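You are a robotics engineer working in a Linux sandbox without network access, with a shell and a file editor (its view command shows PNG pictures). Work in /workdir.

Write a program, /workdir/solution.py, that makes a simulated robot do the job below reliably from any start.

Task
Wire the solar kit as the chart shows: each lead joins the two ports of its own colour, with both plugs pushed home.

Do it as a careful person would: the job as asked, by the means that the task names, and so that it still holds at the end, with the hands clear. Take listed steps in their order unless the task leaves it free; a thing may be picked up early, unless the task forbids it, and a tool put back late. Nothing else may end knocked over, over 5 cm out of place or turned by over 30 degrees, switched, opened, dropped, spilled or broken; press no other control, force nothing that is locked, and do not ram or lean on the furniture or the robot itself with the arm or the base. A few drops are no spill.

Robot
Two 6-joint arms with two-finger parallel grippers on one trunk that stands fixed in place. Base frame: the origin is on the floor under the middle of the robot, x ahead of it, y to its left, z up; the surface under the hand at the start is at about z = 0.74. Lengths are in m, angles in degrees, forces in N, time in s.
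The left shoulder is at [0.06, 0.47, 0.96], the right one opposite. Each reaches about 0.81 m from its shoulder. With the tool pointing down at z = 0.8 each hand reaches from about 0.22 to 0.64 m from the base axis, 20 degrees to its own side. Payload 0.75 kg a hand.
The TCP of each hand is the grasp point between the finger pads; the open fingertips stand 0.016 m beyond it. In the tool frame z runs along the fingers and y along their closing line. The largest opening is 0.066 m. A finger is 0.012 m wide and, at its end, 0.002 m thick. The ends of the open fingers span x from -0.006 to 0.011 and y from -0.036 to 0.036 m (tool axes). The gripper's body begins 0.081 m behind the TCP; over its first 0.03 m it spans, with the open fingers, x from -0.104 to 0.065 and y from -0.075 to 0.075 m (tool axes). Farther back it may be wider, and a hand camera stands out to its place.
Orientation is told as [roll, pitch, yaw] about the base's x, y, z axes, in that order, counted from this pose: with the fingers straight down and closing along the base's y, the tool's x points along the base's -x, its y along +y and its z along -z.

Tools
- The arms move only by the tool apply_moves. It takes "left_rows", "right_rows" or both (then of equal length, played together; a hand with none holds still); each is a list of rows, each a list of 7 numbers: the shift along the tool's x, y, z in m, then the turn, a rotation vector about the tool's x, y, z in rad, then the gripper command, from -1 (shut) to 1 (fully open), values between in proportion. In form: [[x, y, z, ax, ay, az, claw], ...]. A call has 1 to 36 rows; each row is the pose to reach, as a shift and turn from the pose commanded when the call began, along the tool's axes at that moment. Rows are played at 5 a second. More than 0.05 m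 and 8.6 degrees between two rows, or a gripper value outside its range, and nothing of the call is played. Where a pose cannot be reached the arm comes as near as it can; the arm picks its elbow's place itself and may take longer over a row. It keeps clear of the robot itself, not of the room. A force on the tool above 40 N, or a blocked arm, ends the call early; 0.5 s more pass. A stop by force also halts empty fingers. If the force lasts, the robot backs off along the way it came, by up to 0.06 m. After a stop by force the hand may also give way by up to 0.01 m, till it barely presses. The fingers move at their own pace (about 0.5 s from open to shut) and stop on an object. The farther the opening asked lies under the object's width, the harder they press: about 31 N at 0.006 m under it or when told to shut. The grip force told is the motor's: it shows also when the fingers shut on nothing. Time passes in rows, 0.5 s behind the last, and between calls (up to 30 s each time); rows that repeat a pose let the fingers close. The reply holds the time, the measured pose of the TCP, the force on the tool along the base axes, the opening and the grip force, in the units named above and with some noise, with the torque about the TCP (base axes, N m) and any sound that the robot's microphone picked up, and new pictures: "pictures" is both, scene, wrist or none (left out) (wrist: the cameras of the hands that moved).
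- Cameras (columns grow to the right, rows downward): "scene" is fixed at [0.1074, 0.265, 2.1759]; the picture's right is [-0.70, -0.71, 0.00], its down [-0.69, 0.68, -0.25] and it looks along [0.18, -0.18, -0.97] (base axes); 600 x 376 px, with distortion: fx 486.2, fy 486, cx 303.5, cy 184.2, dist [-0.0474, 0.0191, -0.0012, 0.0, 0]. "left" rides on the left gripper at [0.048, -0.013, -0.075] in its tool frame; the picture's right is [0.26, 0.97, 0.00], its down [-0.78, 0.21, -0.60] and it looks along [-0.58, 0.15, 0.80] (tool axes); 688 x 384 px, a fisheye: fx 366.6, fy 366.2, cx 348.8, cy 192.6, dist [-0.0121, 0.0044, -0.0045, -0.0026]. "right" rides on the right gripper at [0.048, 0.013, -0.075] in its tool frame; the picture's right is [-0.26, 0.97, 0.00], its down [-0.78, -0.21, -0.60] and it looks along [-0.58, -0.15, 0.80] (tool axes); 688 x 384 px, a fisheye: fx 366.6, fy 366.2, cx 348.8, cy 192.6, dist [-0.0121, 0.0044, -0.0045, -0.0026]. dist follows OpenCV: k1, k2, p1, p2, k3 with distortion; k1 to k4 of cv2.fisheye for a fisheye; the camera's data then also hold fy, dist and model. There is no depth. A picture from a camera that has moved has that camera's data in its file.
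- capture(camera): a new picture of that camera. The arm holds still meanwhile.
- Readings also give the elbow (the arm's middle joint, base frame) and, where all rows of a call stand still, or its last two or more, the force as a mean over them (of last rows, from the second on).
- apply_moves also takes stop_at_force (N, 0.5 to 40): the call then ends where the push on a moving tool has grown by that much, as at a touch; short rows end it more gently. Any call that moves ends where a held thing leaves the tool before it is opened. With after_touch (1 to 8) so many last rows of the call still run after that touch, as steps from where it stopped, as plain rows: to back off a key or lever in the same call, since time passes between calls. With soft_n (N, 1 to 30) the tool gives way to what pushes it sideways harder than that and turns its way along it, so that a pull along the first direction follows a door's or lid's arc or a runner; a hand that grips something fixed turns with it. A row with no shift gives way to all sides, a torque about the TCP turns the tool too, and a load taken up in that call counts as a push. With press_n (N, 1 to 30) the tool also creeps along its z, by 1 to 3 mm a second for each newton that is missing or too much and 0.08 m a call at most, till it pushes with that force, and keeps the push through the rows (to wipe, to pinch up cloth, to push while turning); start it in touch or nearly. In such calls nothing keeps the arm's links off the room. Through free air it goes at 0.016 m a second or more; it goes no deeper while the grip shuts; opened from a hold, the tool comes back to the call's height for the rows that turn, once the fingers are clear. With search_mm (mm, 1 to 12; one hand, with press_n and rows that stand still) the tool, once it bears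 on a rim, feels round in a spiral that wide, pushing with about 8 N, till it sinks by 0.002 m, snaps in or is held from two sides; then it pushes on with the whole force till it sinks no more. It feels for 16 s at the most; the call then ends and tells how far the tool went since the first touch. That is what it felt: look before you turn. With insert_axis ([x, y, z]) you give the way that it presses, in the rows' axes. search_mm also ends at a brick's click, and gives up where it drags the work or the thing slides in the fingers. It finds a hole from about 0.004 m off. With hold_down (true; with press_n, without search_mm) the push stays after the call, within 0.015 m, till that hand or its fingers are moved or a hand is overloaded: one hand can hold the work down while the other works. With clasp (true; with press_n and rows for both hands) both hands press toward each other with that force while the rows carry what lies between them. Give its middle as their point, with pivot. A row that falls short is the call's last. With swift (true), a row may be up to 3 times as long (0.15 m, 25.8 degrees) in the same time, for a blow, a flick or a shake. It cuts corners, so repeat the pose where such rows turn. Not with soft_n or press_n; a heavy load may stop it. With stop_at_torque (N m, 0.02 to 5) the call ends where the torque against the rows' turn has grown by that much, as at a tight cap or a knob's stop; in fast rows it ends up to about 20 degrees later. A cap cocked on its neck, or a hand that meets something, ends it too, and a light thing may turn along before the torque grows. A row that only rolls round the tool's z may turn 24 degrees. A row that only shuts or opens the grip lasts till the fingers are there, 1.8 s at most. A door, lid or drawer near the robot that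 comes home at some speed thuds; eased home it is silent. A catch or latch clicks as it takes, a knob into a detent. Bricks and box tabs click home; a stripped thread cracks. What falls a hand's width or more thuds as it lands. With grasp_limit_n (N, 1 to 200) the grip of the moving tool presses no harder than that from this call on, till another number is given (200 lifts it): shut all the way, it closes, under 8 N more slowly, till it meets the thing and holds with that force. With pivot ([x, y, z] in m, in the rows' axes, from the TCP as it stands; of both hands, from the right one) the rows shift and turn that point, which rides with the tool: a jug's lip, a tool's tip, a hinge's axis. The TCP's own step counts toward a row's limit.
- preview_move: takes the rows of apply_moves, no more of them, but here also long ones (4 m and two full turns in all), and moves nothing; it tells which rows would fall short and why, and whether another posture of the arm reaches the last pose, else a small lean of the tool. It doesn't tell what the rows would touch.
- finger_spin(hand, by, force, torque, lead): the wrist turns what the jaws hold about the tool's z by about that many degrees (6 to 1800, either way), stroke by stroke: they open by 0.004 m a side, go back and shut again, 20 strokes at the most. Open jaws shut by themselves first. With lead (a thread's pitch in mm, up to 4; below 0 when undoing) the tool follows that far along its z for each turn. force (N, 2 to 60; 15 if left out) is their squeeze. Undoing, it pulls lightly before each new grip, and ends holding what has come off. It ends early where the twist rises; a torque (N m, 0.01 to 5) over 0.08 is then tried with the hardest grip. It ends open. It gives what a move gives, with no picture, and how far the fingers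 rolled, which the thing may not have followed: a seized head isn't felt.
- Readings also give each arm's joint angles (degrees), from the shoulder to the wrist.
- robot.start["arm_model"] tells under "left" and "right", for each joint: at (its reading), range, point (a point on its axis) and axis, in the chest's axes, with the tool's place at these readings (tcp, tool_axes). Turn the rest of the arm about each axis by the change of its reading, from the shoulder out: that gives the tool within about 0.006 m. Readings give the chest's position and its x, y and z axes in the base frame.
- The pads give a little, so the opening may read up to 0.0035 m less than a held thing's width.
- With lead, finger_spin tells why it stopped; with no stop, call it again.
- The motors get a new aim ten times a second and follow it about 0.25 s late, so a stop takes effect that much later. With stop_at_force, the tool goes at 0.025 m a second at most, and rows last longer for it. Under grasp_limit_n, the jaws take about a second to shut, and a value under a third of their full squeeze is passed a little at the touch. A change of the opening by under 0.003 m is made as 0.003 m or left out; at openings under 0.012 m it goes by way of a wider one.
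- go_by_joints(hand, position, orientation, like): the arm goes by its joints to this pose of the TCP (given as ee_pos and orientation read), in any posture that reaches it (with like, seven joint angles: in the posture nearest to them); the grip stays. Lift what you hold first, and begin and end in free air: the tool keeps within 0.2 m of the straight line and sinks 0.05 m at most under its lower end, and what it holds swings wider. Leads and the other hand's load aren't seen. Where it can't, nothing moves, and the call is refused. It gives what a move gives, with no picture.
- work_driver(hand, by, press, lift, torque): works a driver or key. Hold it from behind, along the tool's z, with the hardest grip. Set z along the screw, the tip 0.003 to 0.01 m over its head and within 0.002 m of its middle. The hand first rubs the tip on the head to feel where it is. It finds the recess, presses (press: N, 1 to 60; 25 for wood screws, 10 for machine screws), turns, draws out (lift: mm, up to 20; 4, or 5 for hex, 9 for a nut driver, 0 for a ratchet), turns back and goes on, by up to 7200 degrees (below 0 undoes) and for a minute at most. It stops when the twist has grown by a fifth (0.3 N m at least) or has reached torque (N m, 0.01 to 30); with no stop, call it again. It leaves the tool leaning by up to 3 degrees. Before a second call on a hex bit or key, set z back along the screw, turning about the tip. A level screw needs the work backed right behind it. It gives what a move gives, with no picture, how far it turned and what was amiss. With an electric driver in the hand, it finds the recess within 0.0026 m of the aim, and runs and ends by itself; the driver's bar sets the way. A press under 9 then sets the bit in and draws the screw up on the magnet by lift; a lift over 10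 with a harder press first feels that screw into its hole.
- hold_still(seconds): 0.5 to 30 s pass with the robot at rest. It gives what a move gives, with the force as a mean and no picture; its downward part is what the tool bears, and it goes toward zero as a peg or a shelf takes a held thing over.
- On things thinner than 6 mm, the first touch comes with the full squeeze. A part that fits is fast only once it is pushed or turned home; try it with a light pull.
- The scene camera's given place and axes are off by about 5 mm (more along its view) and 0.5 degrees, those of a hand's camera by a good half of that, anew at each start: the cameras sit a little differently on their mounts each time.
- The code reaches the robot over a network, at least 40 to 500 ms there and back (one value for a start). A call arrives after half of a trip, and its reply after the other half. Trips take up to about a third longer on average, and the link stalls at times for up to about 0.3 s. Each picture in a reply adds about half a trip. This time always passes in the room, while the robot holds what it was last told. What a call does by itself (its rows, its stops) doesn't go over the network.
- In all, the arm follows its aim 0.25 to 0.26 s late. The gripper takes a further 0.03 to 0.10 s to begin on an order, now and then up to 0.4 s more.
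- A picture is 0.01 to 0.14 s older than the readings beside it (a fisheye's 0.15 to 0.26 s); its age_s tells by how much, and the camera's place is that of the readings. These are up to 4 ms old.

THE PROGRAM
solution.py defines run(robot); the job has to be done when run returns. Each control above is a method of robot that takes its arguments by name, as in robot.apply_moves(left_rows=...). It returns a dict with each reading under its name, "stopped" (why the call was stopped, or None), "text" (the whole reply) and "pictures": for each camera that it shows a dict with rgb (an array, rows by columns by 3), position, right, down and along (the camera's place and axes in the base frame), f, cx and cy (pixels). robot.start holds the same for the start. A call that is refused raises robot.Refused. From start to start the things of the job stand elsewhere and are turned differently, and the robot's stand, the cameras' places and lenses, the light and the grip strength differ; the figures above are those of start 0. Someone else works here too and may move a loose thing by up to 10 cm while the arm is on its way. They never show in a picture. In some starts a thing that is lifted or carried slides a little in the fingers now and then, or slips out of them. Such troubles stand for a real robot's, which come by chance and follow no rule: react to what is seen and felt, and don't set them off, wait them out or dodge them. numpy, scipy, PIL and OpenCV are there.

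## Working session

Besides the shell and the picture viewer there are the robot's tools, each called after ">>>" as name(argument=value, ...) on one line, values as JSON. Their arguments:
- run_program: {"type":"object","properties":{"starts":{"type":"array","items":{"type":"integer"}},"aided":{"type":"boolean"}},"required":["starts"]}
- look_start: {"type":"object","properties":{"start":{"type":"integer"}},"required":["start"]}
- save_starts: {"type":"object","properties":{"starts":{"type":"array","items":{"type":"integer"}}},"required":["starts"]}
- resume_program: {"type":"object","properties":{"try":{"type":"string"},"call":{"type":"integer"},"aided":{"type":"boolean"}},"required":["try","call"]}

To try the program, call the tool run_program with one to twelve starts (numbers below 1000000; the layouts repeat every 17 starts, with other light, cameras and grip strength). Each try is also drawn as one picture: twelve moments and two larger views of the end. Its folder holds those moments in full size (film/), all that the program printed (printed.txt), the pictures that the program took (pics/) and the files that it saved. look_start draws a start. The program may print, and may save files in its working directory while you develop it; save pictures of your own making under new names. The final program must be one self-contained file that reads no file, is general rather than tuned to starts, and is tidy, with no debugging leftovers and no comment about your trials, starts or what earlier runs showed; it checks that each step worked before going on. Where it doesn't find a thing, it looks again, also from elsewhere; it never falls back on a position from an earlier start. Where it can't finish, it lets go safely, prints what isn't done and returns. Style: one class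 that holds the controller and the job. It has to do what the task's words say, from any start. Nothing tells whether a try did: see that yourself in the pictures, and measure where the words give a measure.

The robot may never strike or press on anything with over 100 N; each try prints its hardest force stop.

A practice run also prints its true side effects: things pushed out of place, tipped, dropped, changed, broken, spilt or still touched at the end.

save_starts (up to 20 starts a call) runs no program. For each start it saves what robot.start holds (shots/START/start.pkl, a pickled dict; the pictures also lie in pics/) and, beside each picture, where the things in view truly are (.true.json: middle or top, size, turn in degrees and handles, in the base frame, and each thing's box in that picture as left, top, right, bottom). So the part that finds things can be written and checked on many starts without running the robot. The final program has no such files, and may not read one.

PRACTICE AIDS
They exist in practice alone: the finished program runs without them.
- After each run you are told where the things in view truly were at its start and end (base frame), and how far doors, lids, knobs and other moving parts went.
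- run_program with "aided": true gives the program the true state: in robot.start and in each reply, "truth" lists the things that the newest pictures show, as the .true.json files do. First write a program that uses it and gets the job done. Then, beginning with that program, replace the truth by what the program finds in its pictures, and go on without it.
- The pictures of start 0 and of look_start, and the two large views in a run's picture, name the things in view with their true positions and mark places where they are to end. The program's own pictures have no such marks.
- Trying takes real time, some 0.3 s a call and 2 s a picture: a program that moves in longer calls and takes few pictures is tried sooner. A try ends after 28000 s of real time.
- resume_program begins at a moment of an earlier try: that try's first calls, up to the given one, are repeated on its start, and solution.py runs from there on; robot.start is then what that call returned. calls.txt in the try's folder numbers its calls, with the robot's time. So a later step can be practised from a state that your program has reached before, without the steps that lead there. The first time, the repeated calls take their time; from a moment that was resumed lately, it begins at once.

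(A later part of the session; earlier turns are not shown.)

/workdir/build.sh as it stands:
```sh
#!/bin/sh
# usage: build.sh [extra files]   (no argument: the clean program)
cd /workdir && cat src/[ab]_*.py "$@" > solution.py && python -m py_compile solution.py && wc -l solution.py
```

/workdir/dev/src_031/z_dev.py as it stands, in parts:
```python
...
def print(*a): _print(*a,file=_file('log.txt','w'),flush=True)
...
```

View /workdir/dev/o_a.png

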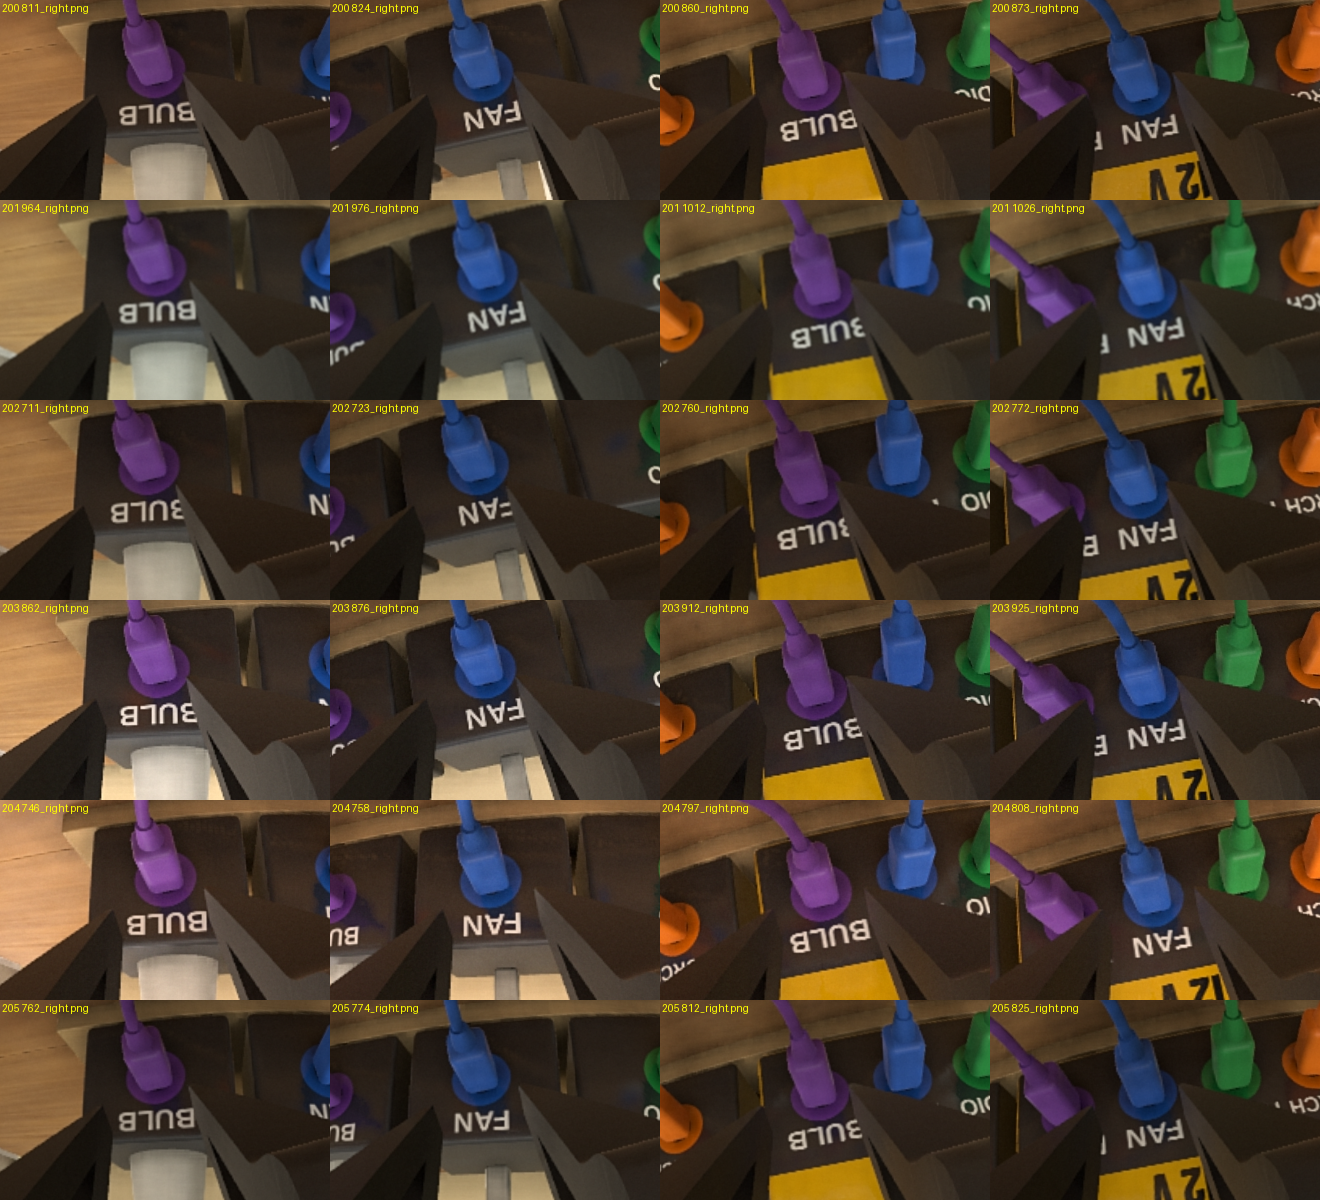

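View /workdir/dev/o_b.png

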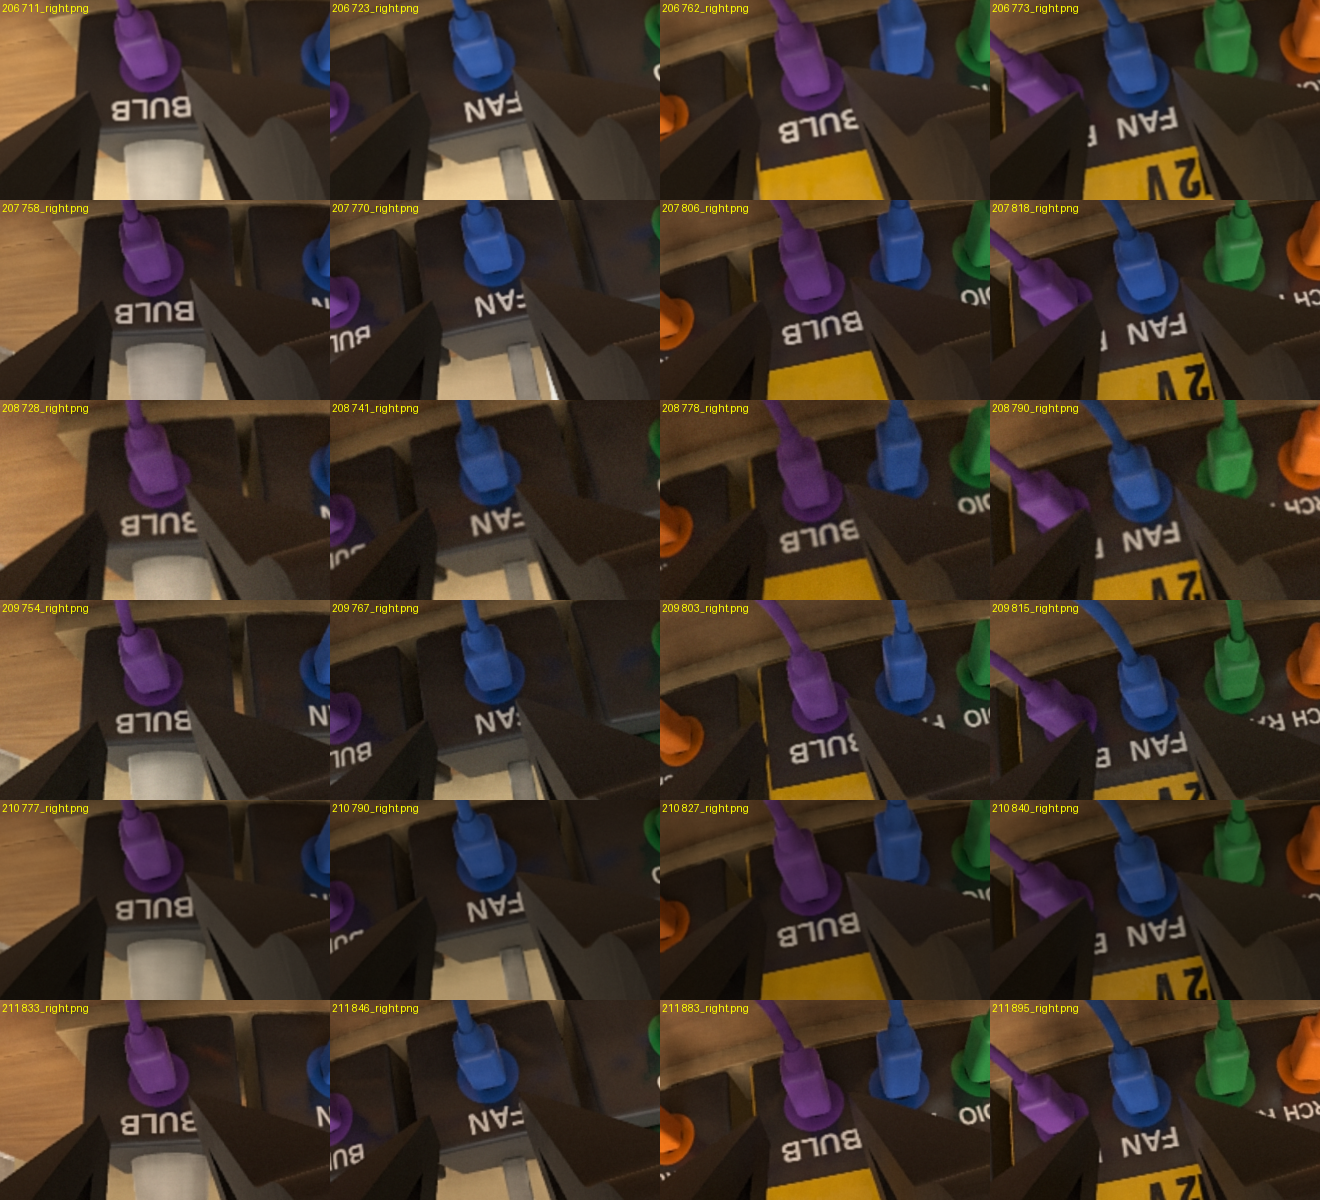

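```bash
cd /workdir && cat > dev/pat.py <<'E'
import sys
for r in sys.argv[1:]:
    L=[l.split() for l in open(f'runs/{r}/calls.txt') if l[0].isdigit()]
    out=[];n=0
    for l in L:
        if l[-1]=='capture':
            if n>1: out.append(f'{n}@{l[0]}')
            n=0
        else: n+=1
    print(r,' '.join(out));print()
E
python dev/pat.py 032_start208 032_start211 032_start200 032_start205; cat src/z_dev.py | head -60
```

```text
032_start208 2@24 14@51 14@78 15@106 2@119 15@135 14@162 14@189 14@216 12@241 15@269 2@282 14@297 5@317 13@331 5@341 13@355 2@358 5@366 16@383 5@393 14@408 2@411 5@419 14@434 5@444 13@458 2@461 5@469 14@484 5@494 14@509 6@520 14@535 5@545 13@559 5@569 14@584 5@594 14@609 7@621 14@636 5@648 14@663 9@675 10@688 9@700 9@712 9@724 9@736 8@747 10@760 2@763 10@774 10@787 10@800 9@812 9@824 9@836

032_start211 2@24 14@51 14@78 5@96 2@109 15@125 15@153 2@166 14@181 2@194 15@210 2@223 15@239 2@252 15@268 15@296 2@309 5@317 15@333 5@343 14@358 2@361 5@369 14@384 5@394 18@413 2@416 2@419 2@432 15@448 2@461 6@472 15@488 13@504 14@519 5@529 13@543 2@546 5@554 14@569 5@579 15@595 6@606 15@622 5@632 14@647 5@657 6@664 5@672 13@686 5@696 17@714 6@725 13@739 5@751 14@766 9@778 9@790 10@803 10@816 8@827 9@839 9@851 8@862 2@865 10@876 9@888 9@900 10@913 9@925 10@938

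032_start200 2@24 14@51 14@78 15@106 15@134 2@147 2@150 2@163 15@179 2@192 15@208 2@221 10@232 2@245 14@260 14@287 2@300 15@316 14@343 15@371 5@391 14@406 5@416 15@432 2@435 5@443 14@458 5@468 13@482 2@485 5@493 16@510 5@520 14@535 5@545 14@560 6@571 13@585 6@596 14@611 5@623 14@638 5@648 15@664 5@674 13@688 6@699 15@715 5@727 13@741 10@754 9@766 9@778 9@790 9@802 10@815 11@829 11@843 2@846 11@858 10@871 9@883 9@895 9@907 9@919

032_start205 2@24 14@51 14@78 2@91 15@107 2@120 15@136 3@150 5@156 3@170 14@185 15@213 2@226 15@242 2@255 14@270 2@283 6@292 13@306 5@316 13@330 2@333 5@341 14@356 5@366 15@382 2@385 5@393 14@408 5@418 13@432 6@443 13@457 5@467 13@481 6@492 15@508 5@518 14@533 5@543 6@550 5@558 12@571 5@581 13@595 2@600 15@628 6@649 14@664 5@676 14@691 9@703 9@715 9@727 9@739 10@752 10@765 10@778 8@789 2@792 10@803 9@815 9@827 9@839 9@851 10@864



# ======================= development wrapper
import pickle as _pickle, time as _time, traceback as _tb, sys as _sys, os as _os
np.set_printoptions(linewidth=220,suppress=True,precision=1)
_LOG=dict(calls=[],views=[],fits=[],events=[])
_print=print; _files={}
def _file(name,mode):
    if name not in _files: _files[name]=open(name,mode)
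    return _files[name]
def print(*a): _print(*a,file=_file('log.txt','w'),flush=True)
class _Abort(Exception): pass
class _Robot:
    def __init__(s,r): s.r=r; s.start=r.start; s.Refused=r.Refused; s.n=0; s.truth=[]
    def __getattr__(s,name):
        f=getattr(s.r,name)
        def call(**k):
            try: rep=f(**k)
            finally: s.n+=1
            s.truth=rep.get('truth',[])
            _LOG['calls'].append((name,k,{'n':s.n,**{a:b for a,b in rep.items() if a!='pictures'}}))
            if name=='capture':
                p=rep['pictures'][k['camera']]
                f2=_file('pics.pkl','wb'); _LOG.setdefault('index',{})[s.n]=f2.tell()
                _pickle.dump(dict(p,rgb=cv2.imencode('.png',np.asarray(p['rgb'],np.uint8))[1],truth=s.truth),f2); f2.flush()
            return rep
        return call
def _say(w,*a): print('%3d %5.0f'%(w.robot.n,w.reading['t']),*a)
def _extra(r): return [l.replace('the force on the tool passed its limit at','force').split('(the read')[0].split('; the comm')[0][:90] for l in r['text'].split('\n') if not l.startswith(('left_','right_','t:','chest','left joints','right joints','stops so far','taken','truth'))] or ''
def _wrap(name,before=None,after=None):
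    if not hasattr(SolarKitWiring,name): return
    f=getattr(SolarKitWiring,name)
    def g(w,*a,**k):
        if before: before(w,*a,**k)
        r=f(w,*a,**k)
        if after: after(w,r,*a,**k)
        return r
    setattr(SolarKitWiring,name,g)
def _callers():
    f=_sys._getframe(2); out=[]
    while f:
        if not f.f_code.co_name.startswith(('_','<')) and f.f_code.co_name not in ('g','move','stroke'): out.append(f.f_code.co_name)
        f=f.f_back
    return out
def _state(w,hand):
    m=gap(w.goal[hand],w.pose(hand)); r=w.reading
    return '%s P%s miss%s F%s op %.1f'%(hand[0],(w.pose(hand)[:3,3]*1000).round(),m[:3]*1000,np.round(r[hand+'_force']),r[hand+'_opening']*1000)
def _view(w,v,hand,*a,**k):
    v.n=w.robot.n; v.tool=w.pose(hand)
    _LOG['views'].append({k:x for k,x in vars(v).items() if k in ('n','hand','pose','read','joints','lens','focal','middle','tool')})
    _LOG['views'][-1].update(caller=_callers()[0],face=w.face,seated=[(p.colour,w.home(p)) for p in w.ports if p.grip])
_wrap('look',after=_view)
def _moved(w,ok,goals,*a,**k):
    caller=_callers()[0]
    for hand in goals:
        if caller=='line_up' and hand in w.held:
            s,c=w.pin_at(hand,w._port); w._trail.append('%.1f(%.1f,%.1f)'%(s*1000,*(c*1000)))
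        if caller!='press' and (not ok or caller in _VERBOSE or _extra(w.reading)): _say(w,'    ',caller,_state(w,hand),_extra(w.reading))
_VERBOSE={'set_fingers'}
_wrap('move',after=_moved)
```

```bash
cd /workdir && sed -n 226,243p runs/032_start208/calls.txt; echo; sed -n 219,234p runs/032_start200/calls.txt; echo; sed -n 143,172p runs/032_start205/calls.txt; echo; sed -n 88,98p runs/032_start211/calls.txt; cmp solution.py dev/sol_032_clean.py && cat > solution.py <<'E'
def run(robot):
    print(robot.start["text"])
E
```

```text
226 401.9 s capture
227 410.6 s apply_moves
228 410.7 s capture
229 412.2 s apply_moves
230 413.3 s apply_moves
231 414.3 s apply_moves
232 415.7 s apply_moves
233 420.1 s apply_moves
234 423.7 s apply_moves
235 425.0 s apply_moves
236 428.8 s apply_moves
237 430.6 s apply_moves
238 432.2 s apply_moves
239 433.5 s apply_moves
240 439.1 s apply_moves
241 439.1 s capture
242 439.3 s capture
243 441.7 s apply_moves

219 450.0 s apply_moves
220 454.1 s apply_moves
221 454.4 s capture
222 456.2 s apply_moves
223 457.6 s apply_moves
224 458.9 s apply_moves
225 460.1 s apply_moves
226 461.5 s apply_moves
227 464.1 s apply_moves
228 466.2 s apply_moves
229 468.0 s apply_moves
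230 469.6 s apply_moves
231 473.5 s apply_moves
232 473.8 s capture
233 474.3 s capture
234 477.0 s apply_moves

143 309.4 s capture
144 312.2 s apply_moves
145 312.6 s capture
146 313.4 s capture
147 320.9 s apply_moves
148 322.6 s apply_moves
149 328.6 s apply_moves
150 329.0 s capture
151 331.1 s apply_moves
152 332.6 s apply_moves
153 333.7 s apply_moves
154 335.5 s apply_moves
155 339.5 s apply_moves
156 339.8 s capture
157 340.5 s capture
158 343.3 s apply_moves
159 343.8 s capture
160 344.5 s capture
161 347.1 s apply_moves
162 347.6 s capture
163 348.3 s capture
164 351.1 s apply_moves
165 351.5 s capture
166 352.2 s capture
167 359.8 s apply_moves
168 361.6 s apply_moves
169 367.3 s apply_moves
170 367.7 s capture
171 369.9 s apply_moves
172 371.4 s apply_moves

88 153.4 s capture
89 160.9 s apply_moves
90 161.0 s capture
91 162.5 s apply_moves
92 163.9 s apply_moves
93 164.9 s apply_moves
94 166.4 s apply_moves
95 169.4 s apply_moves
96 169.5 s capture
97 169.7 s capture
98 172.0 s apply_moves
```

>>> resume_program(try="032_start208", call=236)

```text
start 208: the program ran to its end; ended at 429 s after 0 calls; force stops 0; side effects: none; picture: runs/033_start208/film.png
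truly, at the start (base frame, m): yellow lead middle [0.309, 0.317, 0.743]; yellow plug middle [0.431, 0.279, 0.747], turned -121.0 degrees; yellow plug middle [0.4, 0.226, 0.747], turned -117.0 degrees; red lead middle [0.306, -0.133, 0.743]; red plug middle [0.433, -0.111, 0.747], turned -93.0 degrees; red plug middle [0.429, -0.171, 0.747], turned -93.0 degrees; white lead middle [0.364, -0.045, 0.743]; white plug middle [0.487, -0.007, 0.747], turned -86.0 degrees; white plug middle [0.491, -0.067, 0.747], turned -86.0 degrees; orange lead middle [0.309, -0.296, 0.744]; orange plug middle [0.421, -0.358, 0.747], turned -128.0 degrees; orange plug middle [0.388, -0.393, 0.747], turned -129.0 degrees; green lead middle [0.324, 0.32, 0.745]; green plug middle [0.423, 0.402, 0.747], turned -63.0 degrees; green plug middle [0.453, 0.344, 0.747], turned -68.0 degrees; blue lead middle [0.344, -0.265, 0.743]
truly, at the end (base frame, m): yellow lead middle [0.301, 0.314, 0.743]; yellow plug middle [0.422, 0.285, 0.747], turned -121.0 degrees; yellow plug middle [0.4, 0.226, 0.747], turned -117.0 degrees; red lead middle [0.323, 0.477, 0.743]; red plug middle [0.451, 0.5, 0.747], turned -88.0 degrees; red plug middle [0.443, 0.472, 0.747], turned -80.0 degrees; white lead middle [0.318, 0.125, 0.743]; white plug middle [0.438, 0.161, 0.747], turned -90.0 degrees; white plug middle [0.448, 0.099, 0.747], turned -89.0 degrees; orange lead middle [0.314, -0.122, 0.747]; orange plug middle [0.438, -0.09, 0.747], turned -90.0 degrees; orange plug middle [0.436, -0.136, 0.747], turned -79.0 degrees; green lead middle [0.347, -0.232, 0.743]; green plug middle [0.46, -0.217, 0.747], turned -104.0 degrees; green plug middle [0.481, -0.268, 0.747], turned -97.0 degrees; blue lead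 middle [0.318, -0.367, 0.743]
t: 428.8
left_ee_pos: [0.3469, 0.6167, 1.0368]
left_orientation: [-2.2, 14.3, -93.8]
left_force: [-1.5, -1.1, -2.0]
left_moment: [0.07, -0.23, -0.1]
left_opening: 0.0655
left_gripper_force: 0.0
left_joint angles: [-18.4, -9.5, 0.0, 106.3, -14.4, 80.1, -109.8]
left_elbow: [0.0691, 0.473, 1.2659]
right_ee_pos: [0.4551, -0.2521, 0.9684]
right_orientation: [-12.9, -5.0, -81.6]
right_force: [8.5, 4.3, 3.4]
right_moment: [-0.05, 0.28, 0.01]
right_opening: 0.0
right_gripper_force: 19.1
right_joint angles: [28.9, 29.7, 0.0, 65.8, -0.1, 98.4, 111.0]
right_elbow: [0.2351, -0.3729, 1.191]
right joints allow a turn about the tool's z of: [60.0, -280.0]
chest position: [-0.0002, -0.0001, 0.9601]
chest axes: [[1.0, 0.0, 0.0], [0.0, 1.0, 0.0], [0.0, 0.0, 1.0]]
stopped in row 14 (right hand): the held thing left the tool; the commanded pose is now the measured one
```

>>> resume_program(try="032_start200", call=226)

```text
start 200: the program ran to its end; ended at 462 s after 0 calls; force stops 0; side effects: solar yellow lead is still touched; picture: runs/034_start200/film.png
truly, at the start (base frame, m): yellow lead middle [0.314, 0.197, 0.743]; yellow plug middle [0.421, 0.268, 0.747], turned -70.0 degrees; yellow plug middle [0.441, 0.212, 0.747], turned -70.0 degrees; red lead middle [0.355, -0.081, 0.743]; red plug middle [0.48, -0.109, 0.747], turned -116.0 degrees; red plug middle [0.454, -0.163, 0.747], turned -116.0 degrees; white lead middle [0.289, 0.051, 0.744]; white plug middle [0.416, 0.059, 0.747], turned -103.0 degrees; white plug middle [0.409, -0.001, 0.747], turned -100.0 degrees; orange lead middle [0.358, -0.354, 0.743]; orange plug middle [0.485, -0.341, 0.747], turned -98.0 degrees; orange plug middle [0.477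, -0.4, 0.747], turned -98.0 degrees; green lead middle [0.301, 0.305, 0.743]; green plug middle [0.401, 0.387, 0.747], turned -64.0 degrees; green plug middle [0.427, 0.333, 0.747], turned -64.0 degrees; blue lead middle [0.284, -0.316, 0.744]
truly, at the end (base frame, m): yellow lead middle [0.314, 0.134, 0.743]; yellow plug middle [0.437, 0.149, 0.747], turned -100.0 degrees; yellow plug middle [0.436, 0.086, 0.747], turned -99.0 degrees; red lead middle [0.319, 0.235, 0.744]; red plug middle [0.446, 0.265, 0.747], turned -87.0 degrees; red plug middle [0.44, 0.224, 0.747], turned -83.0 degrees; white lead middle [0.29, 0.032, 0.76]; white plug middle [0.416, 0.042, 0.747], turned -146.0 degrees; white plug middle [0.406, -0.015, 0.747], turned -115.0 degrees; orange lead middle [0.315, -0.135, 0.743]; orange plug middle [0.431, -0.087, 0.747], turned -82.0 degrees; orange plug middle [0.444, -0.144, 0.747], turned -82.0 degrees; green lead middle [0.301, 0.305, 0.743]; green plug middle [0.401, 0.387, 0.747], turned -64.0 degrees; green plug middle [0.427, 0.333, 0.747], turned -64.0 degrees; blue lead middle [0.309, -0.35, 0.744]
t: 461.5
left_ee_pos: [0.2325, 0.1375, 0.7622]
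left_orientation: [-13.5, -30.8, -95.2]
left_force: [-5.3, 7.4, 7.4]
left_mean force: [-5.69, 7.24, 8.4]
left_moment: [0.19, -0.24, 0.04]
left_opening: 0.0026
left_gripper_force: 28.9
left_joint angles: [46.2, 28.1, 0.0, 125.0, 65.2, 35.6, -110.2]
left_elbow: [0.1938, 0.3299, 1.1968]
right_ee_pos: [0.3501, -0.5, 0.9159]
right_orientation: [-1.7, 0.6, -0.5]
right_force: [2.1, 0.3, 1.2]
right_mean force: [2.2, 0.08, 0.9]
right_moment: [-0.12, 0.13, 0.05]
right_opening: 0.0657
right_gripper_force: 0.0
right_joint angles: [-4.7, -5.1, 0.0, 124.8, -2.0, 60.8, -3.2]
right_elbow: [0.0929, -0.4729, 1.264]
left joints allow a turn about the tool's z of: [60.0, -240.0]
chest position: [-0.0002, -0.0, 0.9599]
chest axes: [[1.0, 0.0, 0.0], [0.0, 1.0, 0.0], [0.0, 0.0, 1.0]]
```

>>> resume_program(try="032_start205", call=153)

```text
start 205: the program ran to its end; ended at 334 s after 0 calls; force stops 0; side effects: none; picture: runs/035_start205/film.png
truly, at the start (base frame, m): yellow lead middle [0.327, 0.25, 0.743]; yellow plug middle [0.455, 0.249, 0.747], turned -104.0 degrees; yellow plug middle [0.44, 0.19, 0.747], turned -104.0 degrees; red lead middle [0.323, -0.188, 0.743]; red plug middle [0.412, -0.097, 0.747], turned -57.0 degrees; red plug middle [0.444, -0.147, 0.747], turned -57.0 degrees; white lead middle [0.362, 0.045, 0.746]; white plug middle [0.486, 0.023, 0.747], turned -113.0 degrees; white plug middle [0.463, -0.033, 0.747], turned -113.0 degrees; orange lead middle [0.294, -0.375, 0.743]; orange plug middle [0.421, -0.37, 0.747], turned -98.0 degrees; orange plug middle [0.411, -0.429, 0.747], turned -102.0 degrees; green lead middle [0.341, 0.4, 0.743]; green plug middle [0.469, 0.414, 0.747], turned -97.0 degrees; green plug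 middle [0.461, 0.354, 0.747], turned -97.0 degrees; blue lead middle [0.267, -0.282, 0.744]
truly, at the end (base frame, m): yellow lead middle [0.324, 0.366, 0.743]; yellow plug middle [0.447, 0.399, 0.747], turned -88.0 degrees; yellow plug middle [0.451, 0.344, 0.747], turned -87.0 degrees; red lead middle [0.323, -0.188, 0.743]; red plug middle [0.412, -0.097, 0.747], turned -57.0 degrees; red plug middle [0.444, -0.147, 0.747], turned -57.0 degrees; white lead middle [0.314, 0.128, 0.744]; white plug middle [0.441, 0.17, 0.747], turned -84.0 degrees; white plug middle [0.434, 0.101, 0.747], turned -87.0 degrees; orange lead middle [0.294, -0.375, 0.743]; orange plug middle [0.421, -0.37, 0.747], turned -98.0 degrees; orange plug middle [0.411, -0.429, 0.747], turned -102.0 degrees; green lead middle [0.321, 0.0, 0.743]; green plug middle [0.445, 0.026, 0.747], turned -91.0 degrees; green plug middle [0.447, -0.029, 0.747], turned -91.0 degrees; blue lead middle [0.267, -0.282, 0.744]
t: 333.7
left_ee_pos: [0.2469, -0.1929, 0.7636]
left_orientation: [2.1, -44.3, -100.7]
left_force: [-8.2, 17.3, 6.2]
left_moment: [-0.18, -0.09, 0.19]
left_opening: 0.0165
left_gripper_force: 0.0
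left_joint angles: [68.6, 63.6, 0.0, 52.9, 42.8, 30.1, -62.6]
left_elbow: [0.168, 0.1949, 1.04]
left hand out of reach, approached as far as the arm can: row 1 (row 1: the arm would meet the robot's body; short by 0.01 m and 0.0 degrees)
right_ee_pos: [0.3482, -0.4976, 0.9168]
right_orientation: [1.0, 1.0, -1.0]
right_force: [3.6, -0.5, -0.6]
right_moment: [0.08, 0.14, 0.01]
right_opening: 0.0659
right_gripper_force: 0.1
right_joint angles: [-6.1, -5.2, 0.0, 124.7, 1.0, 61.6, -5.6]
right_elbow: [0.0921, -0.4729, 1.2638]
left joints allow a turn about the tool's z of: [0.0, -190.0]
chest position: [0.0001, 0.0, 0.9601]
chest axes: [[1.0, 0.0, 0.0], [0.0, 1.0, 0.0], [0.0, 0.0, 1.0]]
```

>>> resume_program(try="032_start211", call=93)

```text
start 211: the program ran to its end; ended at 165 s after 0 calls; force stops 1, the hardest at 40 N; side effects: none; picture: runs/036_start211/film.png
truly, at the start (base frame, m): yellow lead middle [0.291, 0.2, 0.744]; yellow plug middle [0.414, 0.254, 0.747], turned -71.0 degrees; yellow plug middle [0.411, 0.19, 0.747], turned -77.0 degrees; red lead middle [0.334, -0.183, 0.743]; red plug middle [0.437, -0.107, 0.747], turned -67.0 degrees; red plug middle [0.46, -0.162, 0.747], turned -67.0 degrees; white lead middle [0.288, -0.028, 0.743]; white plug middle [0.403, 0.03, 0.747], turned -77.0 degrees; white plug middle [0.417, -0.029, 0.747], turned -77.0 degrees; orange lead middle [0.338, -0.347, 0.744]; orange plug middle [0.471, -0.386, 0.747], turned -118.0 degrees; orange plug middle [0.422, -0.431, 0.747], turned -117.0 degrees; green lead middle [0.343, 0.261, 0.743]; green plug middle [0.431, 0.355, 0.747], turned -56.0 degrees; green plug middle [0.464, 0.305, 0.747], turned -56.0 degrees; blue lead middle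 [0.338, -0.295, 0.744]
truly, at the end (base frame, m): yellow lead middle [0.291, 0.2, 0.744]; yellow plug middle [0.414, 0.254, 0.747], turned -71.0 degrees; yellow plug middle [0.411, 0.19, 0.747], turned -77.0 degrees; red lead middle [0.322, 0.476, 0.743]; red plug middle [0.443, 0.508, 0.747], turned -86.0 degrees; red plug middle [0.449, 0.467, 0.747], turned -83.0 degrees; white lead middle [0.288, -0.028, 0.743]; white plug middle [0.403, 0.03, 0.747], turned -77.0 degrees; white plug middle [0.417, -0.029, 0.747], turned -77.0 degrees; orange lead middle [0.338, -0.347, 0.744]; orange plug middle [0.471, -0.386, 0.747], turned -118.0 degrees; orange plug middle [0.422, -0.431, 0.747], turned -117.0 degrees; green lead middle [0.343, 0.261, 0.743]; green plug middle [0.431, 0.355, 0.747], turned -56.0 degrees; green plug middle [0.464, 0.305, 0.747], turned -56.0 degrees; blue lead middle [0.338, -0.295, 0.744]
t: 164.9
left_ee_pos: [0.3451, 0.6163, 1.0342]
left_orientation: [0.4, 13.6, -88.3]
left_force: [-0.1, -0.3, 0.1]
left_moment: [-0.02, -0.08, -0.05]
left_opening: 0.0659
left_gripper_force: 0.0
left_joint angles: [-19.2, -10.4, 0.0, 107.6, -13.1, 78.5, -105.5]
left_elbow: [0.0641, 0.4711, 1.266]
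right_ee_pos: [0.2766, -0.2928, 0.7565]
right_orientation: [-0.8, 0.2, 33.5]
right_force: [1.5, 0.6, 2.6]
right_moment: [0.2, -0.06, -0.09]
right_opening: 0.016
right_gripper_force: 0.0
right_joint angles: [39.9, 18.2, 0.0, 136.0, -1.8, 26.1, 8.0]
right_elbow: [0.1761, -0.3741, 1.2262]
right joints allow a turn about the tool's z of: [160.0, -180.0]
chest position: [-0.0002, 0.0002, 0.9601]
chest axes: [[1.0, 0.0, 0.0001], [0.0, 1.0, -0.0001], [-0.0001, 0.0001, 1.0]]
stops so far: 1, the hardest at 40 N
stopped in row 2 (right hand): the force on the tool passed its limit at 40 N (the readings are from after the stop); the commanded pose is now the measured one
```

>>> resume_program(try="032_start200", call=227)

```text
start 200: the program ran to its end; ended at 464 s after 0 calls; force stops 0; side effects: none; picture: runs/037_start200/film.png
truly, at the start (base frame, m): yellow lead middle [0.314, 0.197, 0.743]; yellow plug middle [0.421, 0.268, 0.747], turned -70.0 degrees; yellow plug middle [0.441, 0.212, 0.747], turned -70.0 degrees; red lead middle [0.355, -0.081, 0.743]; red plug middle [0.48, -0.109, 0.747], turned -116.0 degrees; red plug middle [0.454, -0.163, 0.747], turned -116.0 degrees; white lead middle [0.289, 0.051, 0.744]; white plug middle [0.416, 0.059, 0.747], turned -103.0 degrees; white plug middle [0.409, -0.001, 0.747], turned -100.0 degrees; orange lead middle [0.358, -0.354, 0.743]; orange plug middle [0.485, -0.341, 0.747], turned -98.0 degrees; orange plug middle [0.477, -0.4, 0.747], turned -98.0 degrees; green lead middle [0.301, 0.305, 0.743]; green plug middle [0.401, 0.387, 0.747], turned -64.0 degrees; green plug middle [0.427, 0.333, 0.747], turned -64.0 degrees; blue lead middle [0.284, -0.316, 0.744]
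truly, at the end (base frame, m): yellow lead middle [0.311, 0.136, 0.743]; yellow plug middle [0.438, 0.148, 0.747], turned -99.0 degrees; yellow plug middle [0.43, 0.087, 0.747], turned -98.0 degrees; red lead middle [0.319, 0.235, 0.744]; red plug middle [0.446, 0.265, 0.747], turned -87.0 degrees; red plug middle [0.44, 0.224, 0.747], turned -83.0 degrees; white lead middle [0.29, 0.032, 0.76]; white plug middle [0.416, 0.042, 0.747], turned -146.0 degrees; white plug middle [0.406, -0.015, 0.747], turned -115.0 degrees; orange lead middle [0.315, -0.135, 0.743]; orange plug middle [0.431, -0.087, 0.747], turned -82.0 degrees; orange plug middle [0.444, -0.144, 0.747], turned -82.0 degrees; green lead middle [0.301, 0.305, 0.743]; green plug middle [0.401, 0.387, 0.747], turned -64.0 degrees; green plug middle [0.427, 0.333, 0.747], turned -64.0 degrees; blue lead middle [0.309, -0.35, 0.744]
t: 464.1
left_ee_pos: [0.2432, 0.1413, 0.8369]
left_orientation: [-14.4, -30.1, -95.3]
left_force: [3.1, -2.2, 0.4]
left_moment: [0.05, 0.13, -0.16]
left_opening: 0.0
left_gripper_force: 23.5
left_joint angles: [44.4, 16.4, 0.0, 122.7, 49.0, 44.9, -91.7]
left_elbow: [0.1609, 0.3711, 1.231]
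right_ee_pos: [0.3499, -0.5002, 0.9154]
right_orientation: [-1.7, 0.6, -0.5]
right_force: [1.4, 0.2, 0.9]
right_moment: [-0.06, 0.13, 0.05]
right_opening: 0.0657
right_gripper_force: 0.0
right_joint angles: [-4.7, -5.1, 0.0, 124.8, -2.0, 60.8, -3.2]
right_elbow: [0.093, -0.4731, 1.2637]
left joints allow a turn about the tool's z of: [80.0, -260.0]
chest position: [-0.0002, -0.0, 0.9599]
chest axes: [[1.0, 0.0, 0.0], [0.0, 1.0, 0.0], [0.0, 0.0, 1.0]]
stopped in row 6 (left hand): the held thing left the tool; the commanded pose is now the measured one
```

```bash
cd /workdir && ./build.sh && cmp solution.py dev/sol_032_clean.py && echo restored && python -c "import ast;ast.parse(open('solution.py').read())" && grep -n -E "open\(|truth|pickle|import os" solution.py
```

```text
1529 solution.py
restored
```

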